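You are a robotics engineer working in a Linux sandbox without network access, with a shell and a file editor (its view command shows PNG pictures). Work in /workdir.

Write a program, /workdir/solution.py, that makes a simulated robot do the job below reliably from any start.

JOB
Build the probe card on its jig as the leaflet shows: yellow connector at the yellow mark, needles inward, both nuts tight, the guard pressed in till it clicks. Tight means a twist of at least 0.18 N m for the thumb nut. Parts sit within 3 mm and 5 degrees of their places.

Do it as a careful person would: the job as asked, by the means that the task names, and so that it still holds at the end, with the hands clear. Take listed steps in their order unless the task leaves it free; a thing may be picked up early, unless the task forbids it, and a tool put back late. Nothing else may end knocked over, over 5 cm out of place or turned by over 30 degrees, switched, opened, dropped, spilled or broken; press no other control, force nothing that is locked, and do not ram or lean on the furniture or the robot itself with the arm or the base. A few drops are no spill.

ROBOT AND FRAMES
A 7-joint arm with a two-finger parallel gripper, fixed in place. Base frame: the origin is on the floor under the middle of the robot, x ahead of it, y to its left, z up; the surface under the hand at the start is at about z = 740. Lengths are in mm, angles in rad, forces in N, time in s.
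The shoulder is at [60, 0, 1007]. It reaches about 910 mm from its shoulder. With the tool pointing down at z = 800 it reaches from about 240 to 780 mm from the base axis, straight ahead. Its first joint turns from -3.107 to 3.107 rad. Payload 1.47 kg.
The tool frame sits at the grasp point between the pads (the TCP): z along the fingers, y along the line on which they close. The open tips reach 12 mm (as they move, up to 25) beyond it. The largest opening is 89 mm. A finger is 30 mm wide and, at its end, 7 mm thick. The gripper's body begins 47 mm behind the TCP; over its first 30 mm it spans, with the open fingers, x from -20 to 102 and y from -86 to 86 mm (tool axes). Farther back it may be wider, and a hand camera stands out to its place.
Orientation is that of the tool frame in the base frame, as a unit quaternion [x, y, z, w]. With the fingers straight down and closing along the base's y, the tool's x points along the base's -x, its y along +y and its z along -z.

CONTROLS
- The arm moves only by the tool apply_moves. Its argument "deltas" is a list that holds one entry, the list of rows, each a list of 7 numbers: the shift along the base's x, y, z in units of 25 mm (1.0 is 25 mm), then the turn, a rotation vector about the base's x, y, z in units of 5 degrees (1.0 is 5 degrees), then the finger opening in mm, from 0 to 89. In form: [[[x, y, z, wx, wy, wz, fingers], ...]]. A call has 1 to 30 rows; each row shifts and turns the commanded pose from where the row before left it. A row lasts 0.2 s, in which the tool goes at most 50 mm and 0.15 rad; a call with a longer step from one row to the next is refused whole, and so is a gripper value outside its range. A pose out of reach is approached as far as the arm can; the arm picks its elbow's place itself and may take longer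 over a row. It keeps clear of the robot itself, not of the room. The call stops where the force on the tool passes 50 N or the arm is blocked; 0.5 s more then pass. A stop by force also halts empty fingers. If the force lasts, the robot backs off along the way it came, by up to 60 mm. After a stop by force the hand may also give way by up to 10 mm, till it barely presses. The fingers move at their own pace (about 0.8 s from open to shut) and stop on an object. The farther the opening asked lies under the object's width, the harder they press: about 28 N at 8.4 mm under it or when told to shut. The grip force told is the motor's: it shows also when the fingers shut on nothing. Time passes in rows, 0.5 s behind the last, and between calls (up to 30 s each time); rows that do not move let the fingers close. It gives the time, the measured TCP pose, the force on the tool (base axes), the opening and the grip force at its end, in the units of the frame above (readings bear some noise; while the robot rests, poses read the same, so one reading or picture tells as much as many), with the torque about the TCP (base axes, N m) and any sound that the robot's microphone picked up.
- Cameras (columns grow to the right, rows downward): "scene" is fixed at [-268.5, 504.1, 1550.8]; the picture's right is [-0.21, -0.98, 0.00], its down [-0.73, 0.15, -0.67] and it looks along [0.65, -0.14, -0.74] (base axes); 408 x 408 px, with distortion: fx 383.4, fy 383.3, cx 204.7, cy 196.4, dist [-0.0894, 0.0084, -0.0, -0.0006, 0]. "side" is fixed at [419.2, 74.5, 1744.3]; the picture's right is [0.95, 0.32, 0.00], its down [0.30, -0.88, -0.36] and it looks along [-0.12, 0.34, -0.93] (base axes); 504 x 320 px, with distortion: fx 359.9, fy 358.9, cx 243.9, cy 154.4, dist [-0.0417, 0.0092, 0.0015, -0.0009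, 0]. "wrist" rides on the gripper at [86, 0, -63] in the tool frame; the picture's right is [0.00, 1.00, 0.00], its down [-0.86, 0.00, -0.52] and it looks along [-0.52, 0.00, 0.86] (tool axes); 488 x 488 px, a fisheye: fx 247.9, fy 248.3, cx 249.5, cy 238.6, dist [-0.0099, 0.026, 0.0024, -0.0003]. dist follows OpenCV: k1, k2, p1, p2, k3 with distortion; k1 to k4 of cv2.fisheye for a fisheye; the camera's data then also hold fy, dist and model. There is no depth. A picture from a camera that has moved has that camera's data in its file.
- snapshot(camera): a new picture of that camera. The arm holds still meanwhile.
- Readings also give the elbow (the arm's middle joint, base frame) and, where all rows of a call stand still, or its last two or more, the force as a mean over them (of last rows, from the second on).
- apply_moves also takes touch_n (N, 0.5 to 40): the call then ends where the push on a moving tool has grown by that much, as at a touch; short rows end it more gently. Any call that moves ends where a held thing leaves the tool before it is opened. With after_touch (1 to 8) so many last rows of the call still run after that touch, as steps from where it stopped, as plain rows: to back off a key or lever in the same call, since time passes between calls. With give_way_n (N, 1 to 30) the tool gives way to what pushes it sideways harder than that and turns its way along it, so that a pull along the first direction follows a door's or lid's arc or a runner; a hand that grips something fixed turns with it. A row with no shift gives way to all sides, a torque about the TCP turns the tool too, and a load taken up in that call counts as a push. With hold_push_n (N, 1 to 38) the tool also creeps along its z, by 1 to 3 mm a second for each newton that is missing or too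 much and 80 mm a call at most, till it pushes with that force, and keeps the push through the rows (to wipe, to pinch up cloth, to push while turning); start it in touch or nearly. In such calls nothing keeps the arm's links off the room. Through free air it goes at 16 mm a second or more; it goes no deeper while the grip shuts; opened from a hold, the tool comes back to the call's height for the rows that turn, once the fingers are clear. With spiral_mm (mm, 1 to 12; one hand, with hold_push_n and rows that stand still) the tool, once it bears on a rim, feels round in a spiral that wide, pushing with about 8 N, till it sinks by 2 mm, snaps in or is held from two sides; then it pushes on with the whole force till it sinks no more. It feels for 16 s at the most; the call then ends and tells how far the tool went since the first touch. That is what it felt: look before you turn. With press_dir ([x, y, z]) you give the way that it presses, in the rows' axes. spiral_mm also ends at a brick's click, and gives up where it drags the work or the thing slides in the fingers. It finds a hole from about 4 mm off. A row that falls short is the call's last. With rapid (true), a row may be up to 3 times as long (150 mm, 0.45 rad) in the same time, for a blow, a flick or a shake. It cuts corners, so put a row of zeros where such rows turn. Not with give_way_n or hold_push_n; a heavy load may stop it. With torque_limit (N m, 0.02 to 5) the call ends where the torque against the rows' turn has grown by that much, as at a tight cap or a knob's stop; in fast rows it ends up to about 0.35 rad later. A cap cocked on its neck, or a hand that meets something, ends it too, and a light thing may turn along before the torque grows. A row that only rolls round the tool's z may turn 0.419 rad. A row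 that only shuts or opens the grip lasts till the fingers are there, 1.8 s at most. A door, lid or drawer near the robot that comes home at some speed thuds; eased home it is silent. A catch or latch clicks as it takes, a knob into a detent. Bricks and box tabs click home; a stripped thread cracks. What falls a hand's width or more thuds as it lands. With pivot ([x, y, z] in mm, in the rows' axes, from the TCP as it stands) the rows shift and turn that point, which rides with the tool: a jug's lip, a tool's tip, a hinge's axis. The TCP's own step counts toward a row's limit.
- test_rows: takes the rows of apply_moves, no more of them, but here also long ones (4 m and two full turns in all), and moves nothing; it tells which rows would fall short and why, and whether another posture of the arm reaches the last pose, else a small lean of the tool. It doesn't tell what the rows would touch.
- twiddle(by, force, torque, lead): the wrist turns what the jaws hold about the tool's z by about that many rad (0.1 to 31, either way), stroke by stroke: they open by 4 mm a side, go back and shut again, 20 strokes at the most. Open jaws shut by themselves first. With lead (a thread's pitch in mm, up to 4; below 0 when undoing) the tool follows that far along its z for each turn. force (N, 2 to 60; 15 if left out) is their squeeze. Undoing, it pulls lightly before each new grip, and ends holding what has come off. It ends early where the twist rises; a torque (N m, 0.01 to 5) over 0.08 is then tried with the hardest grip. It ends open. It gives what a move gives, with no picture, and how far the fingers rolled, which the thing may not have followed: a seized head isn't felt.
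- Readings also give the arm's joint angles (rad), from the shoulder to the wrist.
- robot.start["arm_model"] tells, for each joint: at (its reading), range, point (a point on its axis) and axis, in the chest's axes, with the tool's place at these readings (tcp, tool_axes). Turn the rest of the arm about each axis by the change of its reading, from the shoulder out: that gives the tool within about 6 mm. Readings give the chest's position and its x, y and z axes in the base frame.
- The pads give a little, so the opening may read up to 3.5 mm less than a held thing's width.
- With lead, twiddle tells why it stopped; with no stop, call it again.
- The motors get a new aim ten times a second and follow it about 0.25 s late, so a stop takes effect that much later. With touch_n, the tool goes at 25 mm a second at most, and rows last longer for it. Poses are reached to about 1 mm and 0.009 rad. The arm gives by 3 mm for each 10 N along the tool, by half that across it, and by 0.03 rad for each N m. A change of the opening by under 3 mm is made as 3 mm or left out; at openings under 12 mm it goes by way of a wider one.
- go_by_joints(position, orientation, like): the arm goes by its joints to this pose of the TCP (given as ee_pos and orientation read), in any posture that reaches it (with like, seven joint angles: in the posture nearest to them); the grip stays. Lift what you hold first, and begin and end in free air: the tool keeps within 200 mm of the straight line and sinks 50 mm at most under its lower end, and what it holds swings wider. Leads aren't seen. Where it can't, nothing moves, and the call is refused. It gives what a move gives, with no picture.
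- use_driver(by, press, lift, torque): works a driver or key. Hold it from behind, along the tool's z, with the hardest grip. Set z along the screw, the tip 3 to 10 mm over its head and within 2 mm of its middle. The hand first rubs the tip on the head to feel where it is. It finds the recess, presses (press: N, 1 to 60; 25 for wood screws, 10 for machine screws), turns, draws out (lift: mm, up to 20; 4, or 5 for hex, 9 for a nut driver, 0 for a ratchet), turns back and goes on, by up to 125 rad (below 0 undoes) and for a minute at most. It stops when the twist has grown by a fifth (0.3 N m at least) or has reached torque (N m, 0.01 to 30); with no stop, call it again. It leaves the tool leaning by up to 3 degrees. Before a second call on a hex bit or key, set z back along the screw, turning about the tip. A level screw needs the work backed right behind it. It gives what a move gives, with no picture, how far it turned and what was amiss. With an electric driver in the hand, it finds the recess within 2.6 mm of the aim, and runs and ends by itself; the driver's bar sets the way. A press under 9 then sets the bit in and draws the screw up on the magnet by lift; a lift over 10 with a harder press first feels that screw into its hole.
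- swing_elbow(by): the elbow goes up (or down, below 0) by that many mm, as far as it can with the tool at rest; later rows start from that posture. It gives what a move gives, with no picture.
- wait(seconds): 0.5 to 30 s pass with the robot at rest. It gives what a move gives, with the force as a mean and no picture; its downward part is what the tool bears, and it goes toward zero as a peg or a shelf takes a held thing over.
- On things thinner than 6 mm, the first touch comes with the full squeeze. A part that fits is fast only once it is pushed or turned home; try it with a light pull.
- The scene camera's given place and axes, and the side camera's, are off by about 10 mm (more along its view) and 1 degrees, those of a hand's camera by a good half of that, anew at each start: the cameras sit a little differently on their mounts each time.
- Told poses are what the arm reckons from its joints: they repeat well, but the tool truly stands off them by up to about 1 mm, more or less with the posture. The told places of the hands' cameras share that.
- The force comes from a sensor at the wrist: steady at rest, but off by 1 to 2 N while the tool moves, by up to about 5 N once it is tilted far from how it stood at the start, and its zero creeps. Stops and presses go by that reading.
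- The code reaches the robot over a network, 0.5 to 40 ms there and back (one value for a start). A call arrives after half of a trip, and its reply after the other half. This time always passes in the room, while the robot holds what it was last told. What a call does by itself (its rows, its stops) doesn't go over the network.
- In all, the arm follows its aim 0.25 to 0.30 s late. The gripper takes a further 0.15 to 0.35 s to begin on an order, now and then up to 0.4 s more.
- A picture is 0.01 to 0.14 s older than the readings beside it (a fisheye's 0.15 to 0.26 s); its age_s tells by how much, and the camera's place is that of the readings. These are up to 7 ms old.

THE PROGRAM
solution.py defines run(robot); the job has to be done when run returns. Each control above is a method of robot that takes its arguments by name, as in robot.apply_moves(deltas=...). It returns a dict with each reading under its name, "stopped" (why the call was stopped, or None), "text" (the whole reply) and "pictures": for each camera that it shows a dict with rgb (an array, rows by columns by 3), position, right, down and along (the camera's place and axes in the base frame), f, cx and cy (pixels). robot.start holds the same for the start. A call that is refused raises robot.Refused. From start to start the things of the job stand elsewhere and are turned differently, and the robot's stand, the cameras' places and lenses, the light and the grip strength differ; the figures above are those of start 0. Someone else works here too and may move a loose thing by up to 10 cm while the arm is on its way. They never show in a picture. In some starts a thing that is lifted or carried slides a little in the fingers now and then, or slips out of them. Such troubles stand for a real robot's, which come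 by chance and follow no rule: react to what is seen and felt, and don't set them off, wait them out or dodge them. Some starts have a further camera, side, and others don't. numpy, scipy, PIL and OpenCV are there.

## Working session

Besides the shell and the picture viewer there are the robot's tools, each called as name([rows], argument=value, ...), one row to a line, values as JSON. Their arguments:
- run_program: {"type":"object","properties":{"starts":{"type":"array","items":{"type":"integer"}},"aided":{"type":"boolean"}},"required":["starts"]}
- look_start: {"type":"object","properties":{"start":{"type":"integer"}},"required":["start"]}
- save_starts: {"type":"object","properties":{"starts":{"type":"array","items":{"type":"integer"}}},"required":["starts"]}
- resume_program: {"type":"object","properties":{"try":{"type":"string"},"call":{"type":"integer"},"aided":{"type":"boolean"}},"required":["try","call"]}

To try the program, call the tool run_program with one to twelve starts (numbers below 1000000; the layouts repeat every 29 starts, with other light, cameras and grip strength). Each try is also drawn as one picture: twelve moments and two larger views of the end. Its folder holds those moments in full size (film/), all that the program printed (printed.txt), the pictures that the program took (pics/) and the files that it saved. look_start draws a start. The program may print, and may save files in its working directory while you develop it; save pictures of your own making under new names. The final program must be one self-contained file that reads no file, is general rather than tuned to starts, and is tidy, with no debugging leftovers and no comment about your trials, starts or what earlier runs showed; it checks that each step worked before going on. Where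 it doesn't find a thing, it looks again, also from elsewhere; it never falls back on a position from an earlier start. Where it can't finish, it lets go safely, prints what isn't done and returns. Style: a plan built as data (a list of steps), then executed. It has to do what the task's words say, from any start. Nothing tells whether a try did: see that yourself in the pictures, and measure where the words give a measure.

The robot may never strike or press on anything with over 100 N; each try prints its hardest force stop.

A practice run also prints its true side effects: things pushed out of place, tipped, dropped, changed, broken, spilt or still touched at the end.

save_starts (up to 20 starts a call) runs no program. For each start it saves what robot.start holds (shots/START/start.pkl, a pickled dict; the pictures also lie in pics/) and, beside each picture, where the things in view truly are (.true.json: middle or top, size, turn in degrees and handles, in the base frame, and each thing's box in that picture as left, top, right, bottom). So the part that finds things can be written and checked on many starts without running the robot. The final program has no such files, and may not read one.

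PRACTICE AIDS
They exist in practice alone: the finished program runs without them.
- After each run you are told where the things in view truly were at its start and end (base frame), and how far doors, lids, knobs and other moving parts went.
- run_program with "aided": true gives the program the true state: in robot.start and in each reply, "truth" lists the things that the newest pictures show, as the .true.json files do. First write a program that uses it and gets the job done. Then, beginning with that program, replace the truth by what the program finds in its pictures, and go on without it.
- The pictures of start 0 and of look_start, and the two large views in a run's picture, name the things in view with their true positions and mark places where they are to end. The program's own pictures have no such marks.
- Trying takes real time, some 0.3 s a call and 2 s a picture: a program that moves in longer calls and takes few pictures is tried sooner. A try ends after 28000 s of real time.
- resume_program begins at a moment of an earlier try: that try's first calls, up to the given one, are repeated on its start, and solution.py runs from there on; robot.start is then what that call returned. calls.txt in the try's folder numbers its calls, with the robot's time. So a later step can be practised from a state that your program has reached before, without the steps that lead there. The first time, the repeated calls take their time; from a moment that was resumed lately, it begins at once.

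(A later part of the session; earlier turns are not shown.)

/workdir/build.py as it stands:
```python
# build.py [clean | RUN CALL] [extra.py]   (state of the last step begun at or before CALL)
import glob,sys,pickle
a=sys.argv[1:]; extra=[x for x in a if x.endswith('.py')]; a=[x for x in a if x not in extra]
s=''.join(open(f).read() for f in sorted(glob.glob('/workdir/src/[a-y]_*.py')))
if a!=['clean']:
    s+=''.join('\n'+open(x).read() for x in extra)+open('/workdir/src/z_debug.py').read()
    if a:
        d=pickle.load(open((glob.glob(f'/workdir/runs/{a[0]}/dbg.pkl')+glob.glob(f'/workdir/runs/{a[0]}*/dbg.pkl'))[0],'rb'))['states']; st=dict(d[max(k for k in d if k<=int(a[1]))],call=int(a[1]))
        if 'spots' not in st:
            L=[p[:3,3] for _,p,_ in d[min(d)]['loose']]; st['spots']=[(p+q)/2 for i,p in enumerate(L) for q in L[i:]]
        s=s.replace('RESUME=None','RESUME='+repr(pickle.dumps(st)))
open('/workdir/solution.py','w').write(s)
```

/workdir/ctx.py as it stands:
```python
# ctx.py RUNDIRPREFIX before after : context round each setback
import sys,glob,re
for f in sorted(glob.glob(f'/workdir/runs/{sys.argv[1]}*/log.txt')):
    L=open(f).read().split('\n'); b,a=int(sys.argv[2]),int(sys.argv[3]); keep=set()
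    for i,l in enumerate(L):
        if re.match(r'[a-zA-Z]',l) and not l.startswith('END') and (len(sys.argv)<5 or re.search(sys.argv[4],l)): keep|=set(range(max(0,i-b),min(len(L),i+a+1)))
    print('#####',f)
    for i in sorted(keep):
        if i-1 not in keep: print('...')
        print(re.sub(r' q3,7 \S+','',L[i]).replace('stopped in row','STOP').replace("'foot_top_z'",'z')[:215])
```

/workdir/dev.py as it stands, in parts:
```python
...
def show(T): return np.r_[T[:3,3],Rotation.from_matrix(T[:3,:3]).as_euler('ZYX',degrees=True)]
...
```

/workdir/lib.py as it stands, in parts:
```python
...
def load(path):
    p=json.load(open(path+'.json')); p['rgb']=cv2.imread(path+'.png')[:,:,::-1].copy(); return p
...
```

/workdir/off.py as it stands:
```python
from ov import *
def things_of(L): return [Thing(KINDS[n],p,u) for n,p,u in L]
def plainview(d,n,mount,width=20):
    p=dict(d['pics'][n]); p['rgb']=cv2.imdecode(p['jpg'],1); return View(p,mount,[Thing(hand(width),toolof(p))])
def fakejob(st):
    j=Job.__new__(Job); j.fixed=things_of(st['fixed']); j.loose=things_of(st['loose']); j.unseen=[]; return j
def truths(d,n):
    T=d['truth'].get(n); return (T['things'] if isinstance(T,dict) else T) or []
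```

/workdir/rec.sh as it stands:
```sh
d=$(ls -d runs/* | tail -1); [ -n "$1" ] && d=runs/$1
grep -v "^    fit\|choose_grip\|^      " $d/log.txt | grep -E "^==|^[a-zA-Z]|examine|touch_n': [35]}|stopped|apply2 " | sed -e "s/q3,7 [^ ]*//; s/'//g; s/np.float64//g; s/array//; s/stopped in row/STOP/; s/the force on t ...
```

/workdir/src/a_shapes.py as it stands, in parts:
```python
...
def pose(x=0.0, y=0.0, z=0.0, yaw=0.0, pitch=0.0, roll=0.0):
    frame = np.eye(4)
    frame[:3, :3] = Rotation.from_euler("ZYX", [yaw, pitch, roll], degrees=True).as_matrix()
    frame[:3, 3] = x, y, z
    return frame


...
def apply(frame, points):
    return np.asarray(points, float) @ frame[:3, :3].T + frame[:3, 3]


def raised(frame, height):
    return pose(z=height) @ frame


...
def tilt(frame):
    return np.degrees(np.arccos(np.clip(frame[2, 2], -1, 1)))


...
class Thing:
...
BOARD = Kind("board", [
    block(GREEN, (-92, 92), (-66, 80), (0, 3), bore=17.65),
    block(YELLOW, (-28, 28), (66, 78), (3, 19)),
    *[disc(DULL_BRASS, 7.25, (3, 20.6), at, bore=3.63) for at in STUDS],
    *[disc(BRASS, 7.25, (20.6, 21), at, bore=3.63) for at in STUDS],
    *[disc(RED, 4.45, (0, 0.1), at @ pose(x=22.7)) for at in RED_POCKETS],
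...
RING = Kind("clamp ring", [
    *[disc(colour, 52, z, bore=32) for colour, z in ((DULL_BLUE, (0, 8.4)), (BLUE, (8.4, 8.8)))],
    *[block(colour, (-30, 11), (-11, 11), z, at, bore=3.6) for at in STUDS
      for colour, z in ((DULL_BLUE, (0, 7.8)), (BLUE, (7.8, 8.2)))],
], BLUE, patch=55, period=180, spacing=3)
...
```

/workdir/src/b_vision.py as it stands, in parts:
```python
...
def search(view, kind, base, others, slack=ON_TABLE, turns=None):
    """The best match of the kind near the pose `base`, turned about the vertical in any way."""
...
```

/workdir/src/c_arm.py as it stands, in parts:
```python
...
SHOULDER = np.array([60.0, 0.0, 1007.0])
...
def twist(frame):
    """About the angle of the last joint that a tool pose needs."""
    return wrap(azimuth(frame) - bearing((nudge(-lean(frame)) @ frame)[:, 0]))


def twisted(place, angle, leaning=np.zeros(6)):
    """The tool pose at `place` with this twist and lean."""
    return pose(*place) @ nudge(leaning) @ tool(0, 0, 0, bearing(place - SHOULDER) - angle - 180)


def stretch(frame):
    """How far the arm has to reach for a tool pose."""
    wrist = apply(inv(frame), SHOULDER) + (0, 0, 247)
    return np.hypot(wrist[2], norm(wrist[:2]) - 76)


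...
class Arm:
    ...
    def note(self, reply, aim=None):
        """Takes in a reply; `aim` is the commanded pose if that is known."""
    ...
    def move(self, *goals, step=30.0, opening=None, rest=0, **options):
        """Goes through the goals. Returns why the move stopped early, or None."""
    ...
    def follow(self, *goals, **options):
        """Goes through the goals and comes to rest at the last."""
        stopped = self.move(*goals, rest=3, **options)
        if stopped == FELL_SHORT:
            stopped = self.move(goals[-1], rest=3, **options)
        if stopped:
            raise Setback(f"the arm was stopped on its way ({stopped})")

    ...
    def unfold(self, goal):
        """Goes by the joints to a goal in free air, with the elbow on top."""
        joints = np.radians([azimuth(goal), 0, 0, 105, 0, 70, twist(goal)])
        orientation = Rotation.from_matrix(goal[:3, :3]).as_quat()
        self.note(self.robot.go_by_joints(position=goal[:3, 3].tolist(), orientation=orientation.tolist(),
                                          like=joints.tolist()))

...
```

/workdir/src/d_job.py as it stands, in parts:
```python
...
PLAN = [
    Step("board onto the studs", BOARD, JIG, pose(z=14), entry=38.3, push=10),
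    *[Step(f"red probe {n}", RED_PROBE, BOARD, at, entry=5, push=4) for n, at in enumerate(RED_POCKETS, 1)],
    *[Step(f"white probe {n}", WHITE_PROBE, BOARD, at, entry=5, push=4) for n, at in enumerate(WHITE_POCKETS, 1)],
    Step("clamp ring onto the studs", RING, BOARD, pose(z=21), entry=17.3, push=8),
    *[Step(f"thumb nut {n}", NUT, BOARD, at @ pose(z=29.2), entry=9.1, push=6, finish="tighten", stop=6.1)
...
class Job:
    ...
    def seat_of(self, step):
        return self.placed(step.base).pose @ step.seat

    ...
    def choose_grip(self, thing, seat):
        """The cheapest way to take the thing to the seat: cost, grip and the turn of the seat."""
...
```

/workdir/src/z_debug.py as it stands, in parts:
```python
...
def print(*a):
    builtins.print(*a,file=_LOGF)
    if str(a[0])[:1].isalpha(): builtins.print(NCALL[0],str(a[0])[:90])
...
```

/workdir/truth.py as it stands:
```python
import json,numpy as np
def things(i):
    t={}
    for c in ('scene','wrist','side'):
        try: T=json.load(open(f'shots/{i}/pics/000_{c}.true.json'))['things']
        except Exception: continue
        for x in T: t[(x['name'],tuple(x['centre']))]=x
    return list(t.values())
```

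View /workdir/runs/023_start16/film.png

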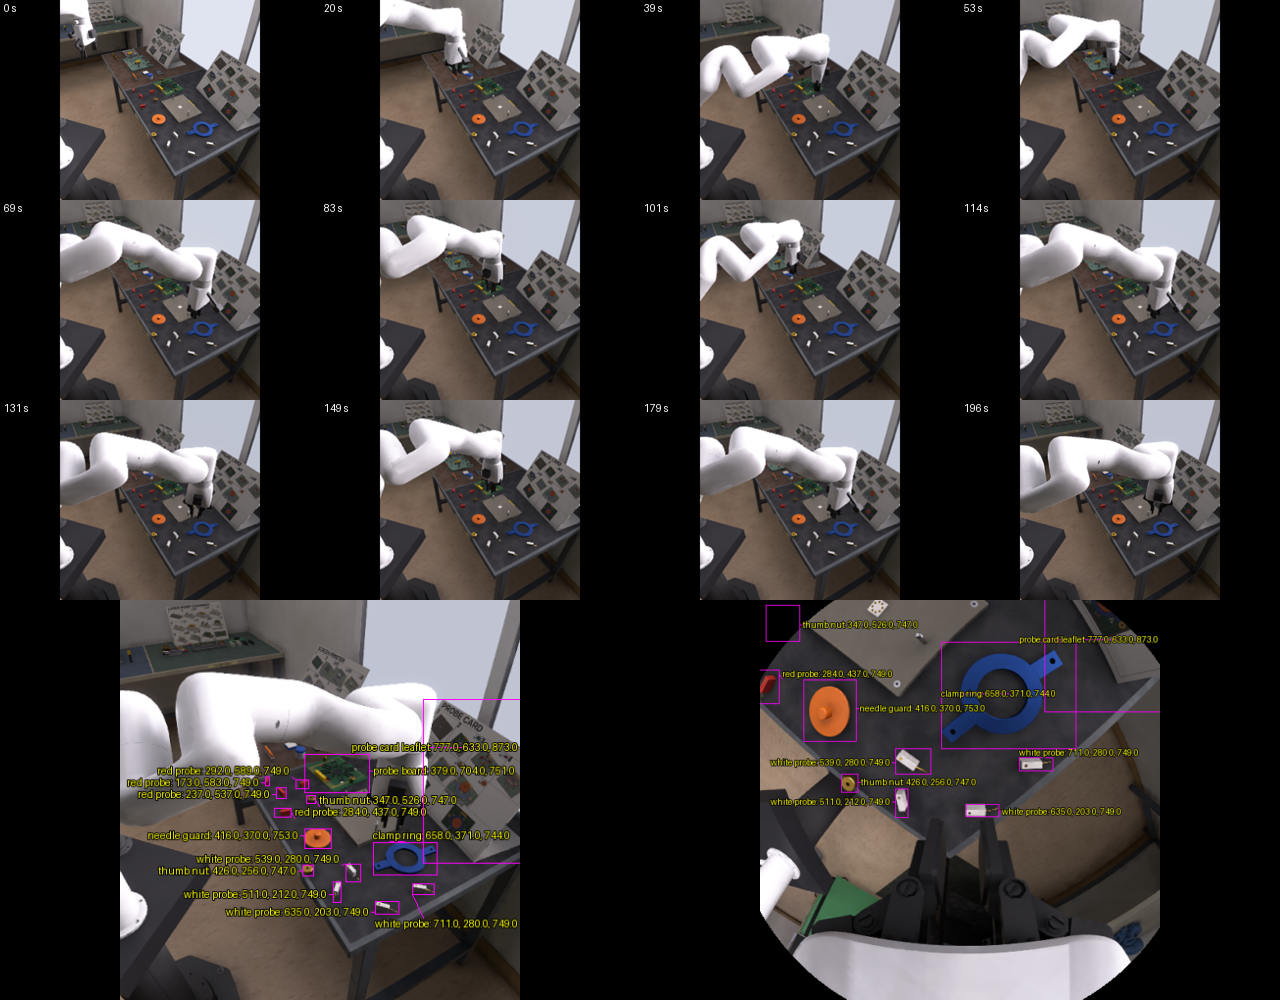

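```bash
cd /workdir && export PYTHONPATH=.:$PYTHONPATH && cat > tmp/lay.py <<'E'
from off import *
import re,os
L={}
for f in sorted(glob.glob('runs/*/dbg.pkl')):
    s=int(re.search(r'start(\d+)',f)[1])%29
    if int(f.split('/')[1][:3])<8: continue
    try: st=pickle.load(open(f,'rb'))['states']
    except Exception: continue
    if not st: continue
    st=st[min(st)]
    if st['step']==0 and len(st['loose'])==13: L[s]=st
pickle.dump(L,open('tmp/layouts.pkl','wb')); print(sorted(L))
E
python3 tmp/lay.py; cat > tmp/l2.py <<'E'
from off import *
L=pickle.load(open('tmp/layouts.pkl','rb'))
for s in sorted(L):
    j=fakejob(L[s]); out=f'{s:2d} jig r{norm(j.fixed[0].pose[:2,3]-SHOULDER[:2]):.0f} '
    for step in PLAN:
        seat=j.seat_of(step)
        c,g,t,th=min([(*j.choose_grip(th,seat),th) for th in j.loose if th.kind is step.kind],key=lambda p:p[0])
        pitch=180-tilt(g)
        if step.kind in(BOARD,RING): out+=f' {step.kind.name[:5]} r{norm(th.pose[:2,3]-SHOULDER[:2]):.0f} c{c:.1f} p{pitch:.0f} st{stretch(th.pose@g):.0f},{stretch(seat@t@g):.0f} tw{twist(th.pose@g):.0f},{twist(seat@t@g):.0f}|'
        elif c>1.5: out+=f' {step.title} c{c:.1f} p{pitch:.0f}|'
        j.loose.remove(th); j.fixed.append(Thing(th.kind,seat@t))
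    print(out)
E
python3 tmp/l2.py
```

```text
[0, 1, 2, 3, 4, 5, 6, 7, 9, 10, 11, 12, 13, 15, 16, 17, 18, 19, 20, 21, 22, 23, 24, 25, 27, 28]
 0 jig r572  board r655 c0.0 p0 st504,514 tw-68,16| clamp r625 c1.5 p0 st568,466 tw-29,51|
 1 jig r621  board r685 c0.0 p0 st534,542 tw-69,1| clamp r681 c1.5 p0 st587,515 tw-23,-49|
 2 jig r618  board r683 c0.0 p0 st529,546 tw-78,6| clamp r684 c1.5 p0 st592,574 tw22,-49|
 3 jig r618  board r666 c0.0 p0 st516,546 tw-66,6| clamp r718 c1.5 p0 st625,505 tw23,72|
 4 jig r572  board r658 c0.0 p0 st548,511 tw22,-14| clamp r661 c1.5 p0 st604,467 tw30,-49|
 5 jig r569  board r666 c0.0 p0 st557,494 tw21,-5| clamp r679 c1.5 p0 st583,465 tw27,46|
 6 jig r568  board r723 c0.0 p0 st568,502 tw-82,11| clamp r646 c1.5 p0 st561,464 tw11,45|
 7 jig r572  board r636 c0.3 p0 st622,493 tw127,1| clamp r674 c1.5 p0 st624,466 tw41,-49|
 9 jig r672  board r740 c1.0 p0 st620,591 tw16,-15| red probe 2 c2.6 p6| white probe 1 c1.6 p0| white probe 2 c1.5 p0| clamp r646 c1.5 p0 st572,566 tw-4,50|
10 jig r620  board r775 c0.0 p0 st625,554 tw-66,11| clamp r666 c1.5 p0 st610,519 tw30,-39|
11 jig r572  board r623 c0.1 p0 st471,512 tw109,-15| clamp r633 c1.5 p0 st561,530 tw-7,-54|
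12 jig r584  board r702 c0.0 p0 st559,532 tw-54,21| clamp r679 c1.5 p0 st578,532 tw37,-35|
13 jig r624  board r736 c1.6 p0 st627,543 tw159,0| clamp r605 c1.5 p0 st507,525 tw-31,-34|
15 jig r669  board r715 c0.0 p0 st564,603 tw-69,10| white probe 1 c1.5 p0| clamp r740 c1.5 p0 st628,634 tw63,-73|
16 jig r669  board r780 cinf p18 st642,656 tw55,-126| white probe 1 c1.5 p0| clamp r704 c1.5 p0 st603,622 tw37,-45|
17 jig r623  board r762 c0.1 p0 st613,543 tw115,0| clamp r686 c1.5 p0 st597,525 tw-17,-34|
18 jig r568  board r625 c0.0 p0 st628,501 tw-95,-10| clamp r666 c1.5 p0 st582,467 tw10,40|
19 jig r630  board r614 c0.0 p0 st528,574 tw3,-18| clamp r703 c1.5 p0 st617,522 tw-13,-54|
20 jig r567  board r627 c0.0 p0 st492,495 tw-45,6| clamp r644 c1.5 p0 st592,464 tw37,-44|
21 jig r525  board r628 c0.0 p0 st484,469 tw-56,18| clamp r653 c1.5 p0 st593,429 tw25,-32|
22 jig r671  board r719 c2.5 p0 st629,592 tw-158,16| white probe 1 c2.1 p0| clamp r801 c2.9 p24 st633,502 tw53,53|
23 jig r673  board r768 c0.0 p0 st624,593 tw56,0| white probe 1 c1.9 p0| white probe 2 c1.5 p0| clamp r650 c1.5 p0 st573,567 tw0,50|
24 jig r668  board r735 c2.9 p6 st619,628 tw22,-156| white probe 1 c1.5 p0| clamp r716 c1.5 p0 st622,622 tw24,-45|
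25 jig r573  board r692 c0.0 p0 st545,515 tw-62,16| white probe 4 c1.6 p0| clamp r644 c1.5 p0 st591,475 tw36,-33|
27 jig r619  board r808 c1.5 p12 st635,602 tw129,-4| clamp r671 c1.5 p0 st572,515 tw32,46|
28 jig r535  board r705 c0.0 p0 st578,507 tw-37,40| white probe 4 c1.6 p6| clamp r524 c1.5 p0 st425,480 tw32,-31|
```

```bash
cd /workdir && python3 ctx.py 023_start22 14 3 | cut -c1-200 | head -90
```

```text
##### /workdir/runs/023_start22/log.txt
...
== board onto the studs after call 23 t=40.3
  choose_grip 0.3s (np.float64(2.52), array([-80.,   0.,  30.,  75.,   0., 180.]))
  #24 apply30  p[493.4, 544.8, 838.3] w25.2 F[0.4, 0.1, 0.1]  
  #25 apply6  p[480.4, 566.5, 823.2] w25.2 F[0.1, 0.2, 0.0]  
    search pic26 board sup 0.86 at [423.11 620.59 740.24 136.35  -0.    -0.04] d [ 0.18 -0.09  0.22  0.01 -0.02 -0.02] TRUE [-0.88 -0.12  0.26] {'yaw': 136.0, 'tilt': 0, z: [740.0, 761.0]}
  #27 apply2  p[480.3, 566.2, 790.3] w25.2 F[0.0, 0.3, -0.2]  
  #28 apply5 {'touch_n': 5} p[480.6, 565.9, 770.0] w25.2 F[-0.1, 0.2, 0.2]  
  #29 apply2  p[480.6, 565.9, 770.1] w14.3 F[0.1, 0.3, 0.3]  
  #30 apply30  p[444.9, 402.9, 844.5] w14.0 F[0.1, 0.3, -1.7]  
  #31 apply30  p[523.3, 480.2, 829.0] w14.0 F[-0.2, 0.2, -1.8]  
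  #32 apply1  p[523.3, 480.3, 829.2] w14.0 F[0.0, 0.2, -1.7]  
    fit pic33 board sup 0.10 at [580.27 425.58 799.99 -42.67  -1.8    1.34] d [-0.34  0.84  0.71  1.92 -1.84  1.23] TRUE [ 0.31  7.42 -3.83] {'yaw': -38.0, 'tilt': 3, z: [790.0, 824.0]}
    fit pic33 board sup 0.10 at [579.79 426.21 796.51 -43.26  -0.73   0.88] d [-1.12  0.96  1.22  1.33 -0.77  0.76] TRUE [ 0.85  7.29 -0.23] {'yaw': -38.0, 'tilt': 3, z: [790.0, 824.0]}
    fit pic33 board sup 0.19 at [581.55 427.24 793.43 -41.76   3.42  -3.49] d [-0.6   2.93  2.14  2.83  3.38 -3.61] TRUE [-0.34  4.31  3.79] {'yaw': -38.0, 'tilt': 3, z: [790.0, 824.0]}
board onto the studs: the board does not show in the fingers
  #34 apply30  p[446.3, 402.7, 843.8] w14.0 F[-0.1, 0.4, -1.7]  
  #35 apply30  p[481.1, 565.5, 780.2] w14.0 F[0.0, 0.2, -1.8]  
  #36 apply27 {'touch_n': 3} p[481.0, 565.7, 770.3] w14.0 F[0.0, -0.3, 0.7] STOP 6: the force on the tool changed by as much as was asked; the commanded pos 
...
  #177 apply6  p[596.5, 383.2, 834.5] w20.8 F[0.2, -0.1, -0.2]  
    fit pic178 board sup 0.81 at [578.73 425.32 753.79 -44.74  -0.06   0.03] d [-0.6  -0.04 -0.43  0.43 -0.13 -0.04] TRUE [0.46 0.04 0.71] {'yaw': -45.0, 'tilt': 0, z: [754.0, 775.0]}
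    fit pic178 white probe sup 0.95 at [595.5  385.86 756.79 -67.2   -0.04   0.05] d [-0.13  0.2  -0.03  0.04  0.   -0.  ] TRUE [0.81 0.71 0.22] {'yaw': -67.0, 'tilt': 0, z: [757.0, 775.0]}
== clamp ring onto the studs after call 178 t=378.6
  choose_grip 0.0s (np.float64(3.57), array([ 21.66,  36.04,  30.44, -45.  , -24.  , 180.  ]))
  #179 apply10  p[748.0, 331.3, 824.7] w32.8 F[0.1, -0.3, 0.0]  
    search pic180 clamp ring sup 0.94 at [789.92 330.12 739.71 -60.33  -0.02   0.  ] d [ -0.07   0.07  -0.07 179.89  -0.03   0.01] TRUE [ 0.65  0.88 -0.11] {'yaw': -60.0, 'tilt': 0, z: [740.0, 749.0]}
  #181 apply2  p[747.7, 331.5, 791.5] w32.8 F[0.1, -0.3, 0.0]  
  #182 apply5 {'touch_n': 5} p[748.7, 331.3, 770.4] w32.8 F[0.3, -0.2, 0.2]  
  #183 apply2  p[748.0, 330.8, 771.3] w19.2 F[-1.1, -0.5, 1.9]  
  #184 apply25  p[537.9, 414.9, 830.7] w19.2 F[0.0, -0.4, -1.5]  
    fit pic185 clamp ring sup 0.11 at [577.85 422.97 803.08 133.11   0.33   3.38] d [-1.17  1.96  4.15 -1.5   0.73  3.34] TRUE [-5.88  3.97 -3.75] {'yaw': -57.0, 'tilt': 0, z: [798.0, 809.0]}
    fit pic185 clamp ring sup 0.07 at [579.18 424.13 795.52 135.34   1.78  -0.09] d [-1.3   0.2   0.59  0.74  2.18 -0.11] TRUE [-5.85  5.9   3.91] {'yaw': -57.0, 'tilt': 0, z: [798.0, 809.0]}
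    fit pic185 clamp ring sup 0.08 at [579.24 425.05 792.33 135.18   1.28  -0.12] d [-0.69 -0.49  1.4   0.58  1.68 -0.15] TRUE [-6.47  6.56  7.14] {'yaw': -57.0, 'tilt': 0, z: [798.0, 809.0]}
clamp ring onto the studs: the clamp ring does not show in the fingers
  #186 apply24  p[747.9, 330.7, 780.8] w19.2 F[-0.1, -0.4, -1.6]  
  #187 apply27 {'touch_n': 3} p[748.3, 331.3, 771.5] w19.2 F[0.1, -0.6, 0.2] STOP 6: the force on the tool changed by as much as was asked; the commanded pos 
  #188 apply2  p[748.3, 331.3, 771.5] w29.6 F[0.1, -0.3, 0.1]  
...
      guard 0.97 [478.89 293.83 740.     1.99]
      thumb nut 0.93 [513.51 197.7  740.     0.92]
      thumb nut 0.89 [451.06 392.24 740.    -0.99]
      clamp ring 0.83 [788.11 321.79 739.74 108.41]
  choose_grip 0.0s (np.float64(2.71), array([ 23.39,  34.31,  29.91, -45.  , -18.  , 180.  ]))
  #202 apply10  p[748.5, 333.3, 825.4] w33.5 F[0.0, -0.5, 0.1]  
    search pic203 clamp ring sup 0.94 at [788.13 321.64 739.75 108.28   0.04   0.02] d [-0.15  0.02  0.01 -0.14  0.02  0.02] TRUE [-0.88 -0.62 -0.15] {'yaw': -72.0, 'tilt': 0, z: [740.0, 749.0]}
  #204 apply2  p[749.2, 332.7, 791.7] w33.5 F[0.1, -0.4, 0.6]  
  #205 apply5 {'touch_n': 5} p[748.3, 332.5, 770.2] w33.5 F[-0.1, -0.3, 0.0]  
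  #206 apply2  p[748.5, 333.1, 769.4] w21.6 F[-0.6, 0.0, 0.3]  
  #207 apply25  p[538.0, 417.5, 828.7] w20.0 F[-0.3, -0.3, -1.5]  
    fit pic208 clamp ring sup 0.11 at [576.56 424.4  799.11 132.67  -2.77   4.68] d [ 1.09  1.85 -0.   -2.15 -2.93  4.72] TRUE [-7.09  3.23 -4.43] {'yaw': -55.0, 'tilt': 6, z: [787.0, 811.0]}
    fit pic208 clamp ring sup 0.09 at [576.81 423.79 798.75 132.87  -2.48   5.86] d [ 0.47  2.1   3.63 -1.95 -2.63  5.9 ] TRUE [-6.45  3.05 -4.19] {'yaw': -55.0, 'tilt': 6, z: [787.0, 811.0]}
    fit pic208 clamp ring sup 0.08 at [579.49 425.15 789.84 136.49   0.93   0.42] d [-0.44 -0.76 -1.29  1.67  0.77  0.44] TRUE [-5.41  6.31  4.63] {'yaw': -55.0, 'tilt': 6, z: [787.0, 811.0]}
clamp ring onto the studs: the clamp ring does not show in the fingers
  #209 apply24  p[748.4, 332.8, 779.7] w20.0 F[0.1, -0.4, -0.7]  
  #210 apply27 {'touch_n': 3} p[748.2, 333.0, 774.4] w19.5 F[-0.1, -0.4, -0.7] STOP 4: the force on the tool changed by as much as was asked; the commanded pos 
  #211 apply2  p[748.5, 333.1, 774.8] w29.9 F[0.0, -0.2, 0.1]  
...
      thumb nut 0.93 [513.51 197.7  740.     0.92]
      thumb nut 0.89 [451.06 392.24 740.    -0.99]
      clamp ring 0.85 [784.18 314.5  739.78  97.92]
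  choose_grip 0.0s (np.float64(2.25), array([ 13.71,  39.2 ,  29.91, -30.  , -18.  , 180.  ]))
  #225 apply11  p[743.2, 323.0, 825.6] w33.3 F[0.1, -0.2, 0.2]  
    search pic226 clamp ring sup 0.94 at [784.3  314.13 739.8   97.89   0.04   0.01] d [-0.38 -0.07  0.01 -0.03  0.01 -0.  ] TRUE [-0.23 -0.67 -0.2 ] {'yaw': -82.0, 'tilt': 0, z: [740.0, 749.0]}
  #227 apply2  p[743.1, 322.1, 791.4] w33.3 F[-0.1, -0.4, 0.4]  
  #228 apply5 {'touch_n': 5} p[743.4, 322.8, 769.9] w33.3 F[0.3, -0.3, 0.4]  
  #229 apply2  p[743.4, 322.9, 770.2] w21.3 F[-0.2, -0.2, 0.8]  
  #230 apply30  p[546.3, 363.6, 846.5] w20.0 F[-0.1, -0.3, -1.7]  
  #231 apply8  p[540.7, 406.9, 829.3] w20.0 F[0.2, -0.1, -1.4]  
    fit pic232 clamp ring sup 0.10 at [577.06 424.54 798.18 135.33  -0.07   2.48] d [ 0.84  1.19 -0.7   0.14  0.09  2.53] TRUE [-13.03   6.1   -5.83] {'yaw': -60.0, 'tilt': 17, z: [763.0, 830.0]}
    fit pic232 clamp ring sup 0.10 at [577.38 425.43 795.58 135.84  -0.21   1.44] d [ 1.24  0.34  0.69  0.66 -0.06  1.49] TRUE [-13.36   7.17  -3.11] {'yaw': -60.0, 'tilt': 17, z: [763.0, 830.0]}
    fit pic232 clamp ring sup 0.12 at [577.94 425.66 793.08 136.94  -0.31  -0.05] d [ 1.01 -0.22  2.2   1.76 -0.16  0.  ] TRUE [-12.96   7.93  -0.41] {'yaw': -60.0, 'tilt': 17, z: [763.0, 830.0]}
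clamp ring onto the studs: the clamp ring does not show in the fingers
  #233 apply30  p[742.0, 322.6, 809.3] w20.0 F[0.2, 0.0, -1.2]  
  #234 apply6  p[742.7, 322.5, 781.1] w19.2 F[0.0, 0.6, 1.7]  
  #235 apply27 {'touch_n': 3} p[743.0, 322.2, 774.0] w19.2 F[1.0, -0.4, 1.2] STOP 5: the force on the tool changed by as much as was asked; the commanded pos 
```

```bash
cd /workdir && grep -n "^[a-zA-Z=]" runs/023_start17/log.txt | cut -c1-150 | head -30; awk '/slipped/{f=1} f{print; n++} n>75{exit}' runs/023_start17/log.txt | grep -v "^      \|choose" | sed "s/np.float64//g; s/the force on the tool changed.*//" | cut -c1-170; sed -n 1,3p runs/023_start17/calls.txt | cut -c1-200
```

```text
36:== board onto the studs after call 23 t=43.2
62:== red probe 1 after call 40 t=91.1
85:== red probe 2 after call 54 t=129.5
106:== red probe 3 after call 67 t=150.6
127:== red probe 4 after call 81 t=173.4
148:== white probe 1 after call 96 t=206.5
170:== white probe 2 after call 109 t=226.7
191:== white probe 3 after call 122 t=247.3
200:white probe 3: the part has slipped out of the fingers
254:white probe 3: the arm was stopped on its way (it fell short)
261:white probe 3: the arm was stopped on its way (it fell short)
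265:white probe 3: the arm was stopped on its way (it fell short)
269:white probe 3: the arm was stopped on its way (it fell short)
276:white probe 3: the arm was stopped on its way (it fell short)
280:white probe 3: the arm was stopped on its way (it fell short)
281:Stopped: given up after 7 attempts. Not done: white probe 3, white probe 4, clamp ring onto the studs, thumb nut 1, thumb nut 2, guard into the ri
283:END calls 207 pics 55 real 509s
white probe 3: the part has slipped out of the fingers
  #129 apply2  p[377.0, 407.2, 813.2] w10.8 F[0.2, -0.6, 0.1] q3,7 0.182,1.1,e1261  
  #130 apply5  p[377.0, 407.2, 834.6] w10.8 F[0.2, -0.5, 0.1] q3,7 0.188,1.091,e1267  
  #131 apply11  p[537.7, 296.7, 919.8] w20.0 F[0.0, -0.4, 0.1] q3,7 -0.054,1.731,e1264  
  #133 apply10  p[390.0, 445.3, 919.1] w20.0 F[0.2, -0.5, 0.3] q3,7 0.119,1.773,e1268  
  #135 apply11  p[241.0, 594.0, 919.6] w20.0 F[0.3, -0.5, 0.1] q3,7 0.25,1.829,e1227  
  #137 apply19  p[241.0, 593.5, 919.6] w20.0 F[0.1, -0.4, 0.1] q3,7 0.593,-0.141,e1218  
  #139 apply10  p[389.0, 445.4, 920.3] w20.0 F[0.0, -0.4, 0.1] q3,7 0.517,-0.213,e1266  
  #141 apply11  p[537.9, 296.5, 920.2] w20.0 F[0.2, -0.3, 0.2] q3,7 0.349,-0.26,e1263  
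  take_stock 0.0s 
  strays white probe near [376.77 406.52 789.91] 1.1s [389.26 349.35 750.09] [232.77 360.52 744.  ] [326.77 266.52 744.  ]
  #143 apply18  p[389.8, 348.8, 834.3] w20.0 F[0.2, -0.4, 0.2] q3,7 0.187,1.963,e1281  
  #145 apply17  p[389.5, 349.2, 834.2] w20.0 F[0.3, -0.4, 0.1] q3,7 0.412,0.11,e1280  
  #147 apply17  p[389.2, 349.4, 833.7] w20.0 F[0.1, -0.4, 0.0] q3,7 0.674,-1.731,e1277  
  strays white probe near [389.26 349.35 750.09] 0.0s [388.63 349.03 749.97]
  examine 19.1s ('white probe', (0.86), array([391.26, 357.86, 745.72, 164.47,   0.25, -91.27]), 'tilt', 91, 'elev', (0.3), "TRUE [0.87 0.56 0.37] {'yaw': 164.0, 'tilt': 
  #149 apply25  p[398.6, 344.9, 834.6] w28.8 F[0.7, -0.6, 0.0] q3,7 0.278,0.789,e1254  
  #150 apply2  p[399.0, 345.5, 792.0] w28.8 F[0.5, -0.7, 0.0] q3,7 0.271,0.768,e1239  
  #151 apply5 {'touch_n': 5} p[398.5, 345.2, 771.0] w28.8 F[0.7, -0.6, 0.1] q3,7 0.267,0.759,e1232  
  #152 apply2  p[398.5, 345.3, 771.1] w18.0 F[0.7, -0.6, 0.2] q3,7 0.267,0.759,e1232  
  #153 apply30  p[211.5, 433.0, 774.3] w18.0 F[1.3, -2.3, -1.1] q3,7 0.796,-0.859,e1078  
  #154 apply1  p[211.5, 433.0, 774.4] w18.0 F[1.4, -2.4, -1.0] q3,7 0.796,-0.859,e1078  
  #155 apply27 {'touch_n': 3} p[212.5, 433.6, 766.6] w18.0 F[1.3, -2.4, -1.2] q3,7 1.101,-1.67,e907 stopped in row 5: 
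  #156 apply2  p[212.3, 433.5, 766.6] w28.8 F[1.3, -2.2, -1.1] q3,7 1.101,-1.67,e907  
  #157 apply22  p[219.5, 457.2, 834.9] w20.0 F[0.4, -0.1, -0.1] q3,7 1.379,-0.442,e1109  
  #159 apply17  p[219.6, 457.2, 834.8] w20.0 F[0.4, 0.0, -0.1] q3,7 1.354,-2.374,e1113  
  #161 apply17  p[218.5, 456.2, 834.9] w20.0 F[0.4, 0.0, 0.0] q3,7 1.656,-3.063,e1045  {'out of reach, approached as far as the arm can': 'row 7 (row 7: joint 6, 7 at its
  strays white probe near [220.16 458.01 756.23] 0.0s [220.86 456.96 768.2 ]
  examine 19.5s ('white probe', (0.4), array([ 214.08,  465.64,  763.27, -100.28,   86.52,  -81.68]), 'tilt', 89, 'elev', (8.0), "TRUE [ 9.17 -5.51 -0.93] {'yaw': -19.0, 
  #163 apply30  p[231.8, 358.8, 835.1] w20.0 F[0.2, -0.1, -0.1] q3,7 1.023,0.175,e1228  
  #165 apply19  p[231.6, 359.2, 834.4] w20.0 F[0.3, -0.2, 0.0] q3,7 1.429,-1.644,e1161  
  #167 apply18  p[231.2, 359.1, 834.7] w20.0 F[0.4, -0.3, -0.1] q3,7 1.714,-3.068,e1041  {'out of reach, approached as far as the arm can': 'row 12 (row 12: joint 6, 7 at
  strays white probe near [232.77 360.52 744.  ] 0.0s
  examine 23.5s ('white probe', (0.37), array([228.51, 372.79, 744.14, -44.92,   0.79, 108.13]), 'tilt', 108, 'elev', (-6.4), "TRUE [-54.99   3.   -67.15] {'yaw': -19.0, 
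  #169 apply30  p[327.2, 266.0, 834.4] w20.0 F[0.4, -0.2, -0.1] q3,7 1.108,0.042,e1235  
  #170 apply2  p[327.0, 266.0, 834.3] w20.0 F[0.4, -0.2, 0.1] q3,7 1.108,0.042,e1235  
  #172 apply19  p[327.2, 266.1, 834.7] w20.0 F[0.4, -0.3, 0.1] q3,7 1.484,-1.714,e1164  
  #174 apply18  p[326.4, 265.9, 834.1] w20.0 F[0.3, -0.5, 0.1] q3,7 1.721,-3.065,e1044  {'out of reach, approached as far as the arm can': 'row 12 (row 12: joint 6, 7 at 
  strays white probe near [326.77 266.52 744.  ] 0.0s
  examine 23.0s ('white probe', (0.32), array([322.35, 255.73, 736.27, 134.93,   0.07,  63.14]), 'tilt', 63, 'elev', (-8.2), "TRUE [ 87.11 -73.02 201.15] {'yaw': -112.0, 
  #176 apply20  p[576.0, 223.9, 824.4] w20.0 F[0.5, -0.2, 0.2] q3,7 1.236,-2.22,e1061  
    search pic177 white probe sup 0.86 at [576.63 224.76 739.98  27.11  -0.    -0.  ] d [ 0.42  0.4  -0.01 -0.53 -0.    0.  ] TRUE [-0.13  0.61  0.02] {'yaw': 27.0, 'tilt
  #178 apply2  p[575.7, 225.3, 794.7] w20.0 F[0.6, -0.2, 0.5] q3,7 1.234,-2.358,e1049  
  #179 apply5 {'touch_n': 5} p[576.6, 224.8, 771.2] w20.0 F[0.4, -0.2, 0.2] q3,7 1.232,-2.48,e1037  
  #180 apply2  p[576.8, 224.7, 772.5] w10.0 F[0.4, -0.1, 0.5] q3,7 1.232,-2.48,e1038  
  #181 apply30  p[524.6, 297.4, 804.2] w10.0 F[0.4, -0.1, 0.0] q3,7 1.655,-3.063,e1022  {'out of reach, approached as far as the arm can': 'row 13 (row 13: joint 6, 7 at 
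  #182 apply11  p[522.9, 298.1, 804.5] w10.0 F[0.5, 0.0, 0.0] q3,7 1.653,-3.061,e1022  {'out of reach, approached as far as the arm can': 'row 1 (row 1: joint 6, 7 at its
  #183 apply24  p[520.5, 299.1, 804.2] w10.0 F[0.4, -0.2, 0.0] q3,7 1.651,-3.054,e1022  {'out of reach, approached as far as the arm can': 'row 1 (row 1: joint 6, 7 at it
white probe 3: the arm was stopped on its way (it fell short)
  #184 apply18  p[576.4, 225.3, 782.5] w10.0 F[0.1, -0.1, 0.1] q3,7 1.344,-2.464,e1035  
  #185 apply27 {'touch_n': 3} p[576.2, 225.1, 774.0] w10.0 F[0.3, -0.2, 0.9] q3,7 1.337,-2.463,e1032 stopped in row 5: 
  #186 apply2  p[576.2, 225.1, 774.0] w20.8 F[0.5, -0.3, 0.3] q3,7 1.337,-2.463,e1032  
  #187 apply7  p[576.5, 225.5, 835.0] w20.8 F[0.3, -0.1, 0.1] q3,7 1.37,-2.51,e1055  
  #188 apply7  p[549.7, 273.2, 892.2] w20.8 F[0.2, 0.1, 0.3] q3,7 1.183,-2.587,e1070  {'out of reach, approached as far as the arm can': 'row 3 (row 3: joint 6 at its end
  #189 apply5  p[545.5, 278.3, 898.5] w20.8 F[0.2, -0.2, 0.1] q3,7 1.134,-2.592,e1073  {'out of reach, approached as far as the arm can': 'row 1 (row 1: joint 6 at its en
white probe 3: the arm was stopped on its way (it fell short)
  #190 apply4  p[545.5, 278.4, 898.4] w20.8 F[0.2, -0.2, 0.1] q3,7 1.134,-2.59,e1073  
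  #191 apply9  p[540.8, 285.0, 907.7] w20.8 F[0.3, -0.2, 0.1] q3,7 1.038,-2.314,e1074  {'out of reach, approached as far as the arm can': 'row 3 (row 3: joint 6 at its en
  #192 apply6  p[539.0, 288.1, 912.7] w20.8 F[0.3, -0.1, 0.1] q3,7 1.054,-2.131,e1087  {'out of reach, approached as far as the arm can': 'row 2 (row 2: joint 6 at its en
white probe 3: the arm was stopped on its way (it fell short)
  #193 apply4  p[538.9, 288.2, 912.4] w20.8 F[0.3, 0.0, 0.1] q3,7 1.054,-2.133,e1086  
  #194 apply11  p[536.9, 291.2, 914.9] w20.8 F[0.2, 0.0, -0.1] q3,7 1.007,-1.808,e1078  {'out of reach, approached as far as the arm can': 'row 4 (row 4: joint 6 at its e
  #195 apply8  p[535.8, 292.4, 916.5] w20.8 F[0.1, -0.1, 0.1] q3,7 1.011,-1.529,e1086  {'out of reach, approached as far as the arm can': 'row 3 (row 3: joint 6 at its en
white probe 3: the arm was stopped on its way (it fell short)
  #196 apply4  p[535.8, 292.4, 916.5] w20.8 F[0.1, -0.1, 0.0] q3,7 1.011,-1.531,e1086  
  #197 apply11  p[535.9, 291.6, 917.6] w20.8 F[0.4, -0.3, 0.1] q3,7 1.025,-1.932,e1081  {'out of reach, approached as far as the arm can': 'row 4 (row 4: joint 6 at its e
  #198 apply8  p[535.6, 293.2, 918.9] w20.8 F[0.3, -0.1, 0.0] q3,7 1.051,-2.224,e1087  {'out of reach, approached as far as the arm can': 'row 3 (row 3: joint 6 at its en
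  #200 apply11  p[389.3, 444.6, 919.9] w20.8 F[0.3, -0.4, -0.1] q3,7 1.051,-2.508,e1095  
  #202 apply11  p[376.1, 457.9, 920.7] w20.8 F[0.5, -0.4, 0.2] q3,7 1.03,-2.539,e1091  {'out of reach, approached as far as the arm can': 'row 1 (row 1: joint 6 at its en
  #203 apply10  p[369.9, 463.7, 921.9] w20.8 F[0.3, -0.4, -0.2] q3,7 1.037,-2.541,e1091  {'out of reach, approached as far as the arm can': 'row 1 (row 1: joint 6 at its 
1 7.7 s go_by_joints
2 9.7 s apply_moves
3 9.7 s snapshot
```

```bash
cd /workdir && cat > tmp/x1.py <<'E'
def _x(s):
    a=s.arm
    def J(t): print('  J',t,np.round(a.reply['joint angles'],2).tolist(),a.reply['elbow'])
    for r in (450,560):
      for tw in (0,50,90,-90,125):
        p=SHOULDER+apply(pose(yaw=48),(r,0,-180))
        a.unfold(twisted(p+(0,0,120),20)); a.follow(twisted(p,20)); J(('up',r,tw))
        try:
            a.follow(twisted(p,tw)@pose(pitch=65)); J('steep')
            a.move(raised(a.aim,-12),step=3,touch_n=3); J('low')
            a.follow(twisted(p,110)); J('back')
        except Setback as e: print('  ',e); J('fail')
    a.note(s.robot.swing_elbow(by=200)); J('swung'); print(a.reply['text'])
    raise SystemExit
Job.prepare=_x
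E
python3 build.py tmp/x1.py && python3 - <<'E'
exec(open('/workdir/dev.py').read())
print(show(twisted(np.array([500,0,800.]),0)@pose(pitch=65)),(twisted(np.array([500,0,800.]),0)@pose(pitch=65))[:3,:3])
E
```

```text
[500.   0. 800.   0. -65. 180.] [[ 0.42  0.    0.91]
 [ 0.   -1.    0.  ]
 [ 0.91  0.   -0.42]]
```

run_program(starts=[16], aided=true)

```text
start 16: the program ran to its end; ended at 136 s after 51 calls; force stops 0; side effects: none; picture: runs/024_start16/film.png
truly, at the start (base frame, mm): probe board middle [379.0, 704.0, 751.0], turned 141.0 degrees; red probe middle [284.0, 437.0, 749.0], turned 34.0 degrees; white probe middle [539.0, 280.0, 749.0], turned 139.0 degrees; red probe middle [292.0, 589.0, 749.0], turned 53.0 degrees; white probe middle [511.0, 212.0, 749.0], turned 90.0 degrees; red probe middle [237.0, 537.0, 749.0], turned -37.0 degrees; white probe middle [711.0, 280.0, 749.0], turned -177.0 degrees; red probe middle [173.0, 583.0, 749.0], turned -70.0 degrees; white probe middle [635.0, 203.0, 749.0], turned 178.0 degrees; clamp ring middle [658.0, 371.0, 744.0], turned 38.0 degrees; thumb nut middle [347.0, 526.0, 747.0], turned -7.0 degrees; thumb nut middle [426.0, 256.0, 747.0], turned 40.0 degrees; needle guard middle [416.0, 370.0, 753.0], turned -49.0 degrees; squeegee middle [117.0, 725.0, 756.0], turned -45.0 degrees
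truly, at the end (base frame, mm): probe board middle [379.0, 704.0, 751.0], turned 141.0 degrees; red probe middle [284.0, 437.0, 749.0], turned 34.0 degrees; white probe middle [539.0, 280.0, 749.0], turned 139.0 degrees; red probe middle [292.0, 589.0, 749.0], turned 53.0 degrees; white probe middle [511.0, 212.0, 749.0], turned 90.0 degrees; red probe middle [237.0, 537.0, 749.0], turned -37.0 degrees; white probe middle [711.0, 280.0, 749.0], turned -177.0 degrees; red probe middle [173.0, 583.0, 749.0], turned -70.0 degrees; white probe middle [635.0, 203.0, 749.0], turned 178.0 degrees; clamp ring middle [658.0, 371.0, 744.0], turned 38.0 degrees; thumb nut middle [347.0, 526.0, 747.0], turned -7.0 degrees; thumb nut middle [426.0, 256.0, 747.0], turned 40.0 degrees; needle guard middle [408.0, 420.0, 753.0], turned -53.0 degrees; probe card leaflet middle [777.0, 633.0, 873.0], turned -52.0 degrees; paste pot middle [226.0, 764.0, 758.0], turned -45.0 degrees; squeegee middle [117.0, 725.0, 756.0], turned -45.0 degrees
51 time: 136.4
ee_pos: [434.5, 416.3, 826.7]
orientation: [0.856, -0.516, 0.0, 0.001]
force: 
51 exit
51 END calls 51 pics 0 real 168s
```

```bash
cd /workdir && grep -v "^  #" runs/024_start16/log.txt | cut -c1-250; grep "out of reach" runs/024_start16/log.txt | cut -c1-250
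```

```text
  J ('up', 450, 0) [1.08, 0.16, -0.24, 2.3, 0.05, 0.69, 0.31] [116.0, 79.0, 1288.1]
  J steep [0.83, 0.64, 0.02, 2.79, 0.01, -1.43, -0.01] [206.1, 160.0, 1211.9]
  J low [0.83, 0.69, 0.02, 2.77, 0.02, -1.46, -0.01] [213.0, 168.1, 1198.8]
  J back [1.21, 0.16, -0.37, 2.31, 0.1, 0.68, 1.85] [110.9, 82.0, 1287.9]
  J ('up', 450, 50) [1.08, 0.16, -0.24, 2.3, 0.05, 0.69, 0.31] [116.0, 79.1, 1288.8]
  J steep [1.56, 0.26, -0.32, 2.49, -1.62, 0.99, 2.7] [77.8, 123.0, 1276.9]
  J low [1.55, 0.3, -0.31, 2.48, -1.63, 0.98, 2.74] [78.9, 134.0, 1271.8]
  J back [1.1, 0.16, -0.26, 2.3, 0.06, 0.69, 1.87] [116.0, 80.0, 1287.9]
  J ('up', 450, 90) [0.99, 0.15, -0.15, 2.3, 0.03, 0.69, 0.33] [119.1, 75.1, 1289.0]
  J steep [1.6, 0.57, -0.35, 2.01, -0.84, 1.32, 2.52] [73.1, 201.0, 1225.9]
  J low [1.59, 0.6, -0.35, 2.0, -0.84, 1.3, 2.54] [73.9, 207.0, 1219.8]
  J back [1.1, 0.16, -0.27, 2.3, 0.06, 0.69, 1.87] [116.0, 80.1, 1288.1]
  J ('up', 450, -90) [0.99, 0.15, -0.15, 2.3, 0.03, 0.68, 0.32] [119.0, 76.3, 1289.0]
  J steep [0.32, 0.55, 0.08, 2.0, 0.94, 1.41, -2.59] [246.0, 66.0, 1229.9]
  J low [0.32, 0.58, 0.09, 1.99, 0.95, 1.39, -2.6] [251.8, 68.0, 1224.0]
  J back [1.19, 0.16, -0.35, 2.31, 0.08, 0.68, 1.86] [111.9, 82.1, 1288.0]
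  J ('up', 450, 125) [1.06, 0.16, -0.22, 2.3, 0.05, 0.69, 0.32] [117.0, 78.0, 1288.0]
  J steep [1.56, 0.93, -0.55, 1.48, -0.29, 1.71, 2.44] [91.0, 261.0, 1146.2]
  J low [1.55, 0.95, -0.54, 1.47, -0.28, 1.7, 2.45] [92.0, 264.0, 1140.0]
  J back [1.28, 0.17, -0.44, 2.29, 0.13, 0.7, 1.83] [110.0, 86.1, 1287.8]
  J ('up', 560, 0) [0.83, 0.46, 0.01, 1.84, 0.0, 0.84, 0.34] [180.1, 131.0, 1246.0]
  J steep [0.91, 0.67, -0.08, 2.46, -0.02, -1.12, 0.06] [200.0, 172.9, 1203.9]
  J low [0.91, 0.71, -0.08, 2.44, -0.02, -1.15, 0.06] [206.0, 179.9, 1194.0]
  J back [1.24, 0.51, -0.46, 1.84, 0.29, 0.86, 1.72] [141.1, 166.0, 1239.9]
  J ('up', 560, 50) [0.84, 0.46, 0.0, 1.85, 0.0, 0.83, 0.35] [179.0, 131.0, 1246.1]
  J steep [1.83, 0.62, -0.78, 2.14, -1.44, 0.64, 2.55] [43.9, 204.0, 1223.0]
  J low [1.82, 0.66, -0.76, 2.13, -1.45, 0.63, 2.58] [44.1, 212.0, 1216.2]
  J back [0.99, 0.47, -0.17, 1.84, 0.09, 0.84, 1.86] [164.8, 144.2, 1244.9]
  J ('up', 560, 90) [0.84, 0.46, -0.0, 1.84, 0.0, 0.84, 0.35] [177.9, 133.0, 1245.8]
  J steep [1.6, 0.9, -0.53, 1.56, -0.67, 1.3, 2.25] [77.8, 258.0, 1153.8]
  J low [1.6, 0.92, -0.53, 1.56, -0.66, 1.29, 2.26] [80.0, 261.0, 1148.1]
  J back [1.03, 0.47, -0.22, 1.84, 0.14, 0.83, 1.82] [162.1, 146.9, 1244.9]
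  J ('up', 560, -90) [0.81, 0.47, 0.03, 1.83, -0.03, 0.85, 0.36] [182.0, 131.0, 1245.2]
  J steep [-0.04, 0.96, 0.69, 1.58, 0.54, 1.23, -2.19] [324.0, 22.1, 1144.0]
  J low [-0.02, 0.97, 0.66, 1.57, 0.56, 1.23, -2.21] [325.0, 26.9, 1138.9]
  J back [1.05, 0.47, -0.23, 1.85, 0.14, 0.83, 1.83] [159.9, 148.9, 1244.0]
  J ('up', 560, 125) [0.82, 0.46, 0.02, 1.85, -0.02, 0.83, 0.36] [179.9, 129.9, 1246.0]
  J steep [1.23, 1.45, -0.54, 0.39, -0.24, 2.1, 2.11] [185.1, 270.1, 997.0]
  J low [1.22, 1.48, -0.55, 0.38, -0.22, 2.09, 2.12] [186.0, 269.1, 989.9]
  J back [1.18, 0.5, -0.38, 1.83, 0.24, 0.86, 1.77] [148.2, 161.0, 1242.1]
  J swung [1.18, 0.5, -0.38, 1.83, 0.24, 0.86, 1.77] [148.0, 161.0, 1241.1]
time: 136.4
ee_pos: [434.5, 416.3, 826.7]
orientation: [0.856, -0.516, 0.0, 0.001]
force: [-0.3, 0.5, 0.3]
ft_torque: [-0.06, -0.05, 0.02]
width: 88.8
finger_force: 0.1
joint angles: [1.176, 0.496, -0.38, 1.834, 0.236, 0.859, 1.768]
elbow: [148.0, 161.0, 1241.1]
out of reach, approached as far as the arm can: row 1
chest position: [-0.1, -0.0, 1006.9]
chest axes: [[1.0, 0.0, 0.0], [0.0, 1.0, 0.0], [0.0, 0.0, 1.0]]
exit
END calls 51 pics 0 real 168s
  #48 apply19  p[434.3, 414.5, 827.0] w88.8 F[0.0, -0.1, 0.8] q3,7 -0.541,2.11,e997  {'out of reach, approached as far as the arm can': 'row 16 (row 16: the arm is stretched; short by 1.0 mm and 0.14 rad)'}
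  #51 swing {'by': 200} p[434.5, 416.3, 826.7] w88.8 F[-0.3, 0.5, 0.3] q3,7 -0.38,1.768,e1241  {'out of reach, approached as far as the arm can': 'row 1'}
out of reach, approached as far as the arm can: row 1
```

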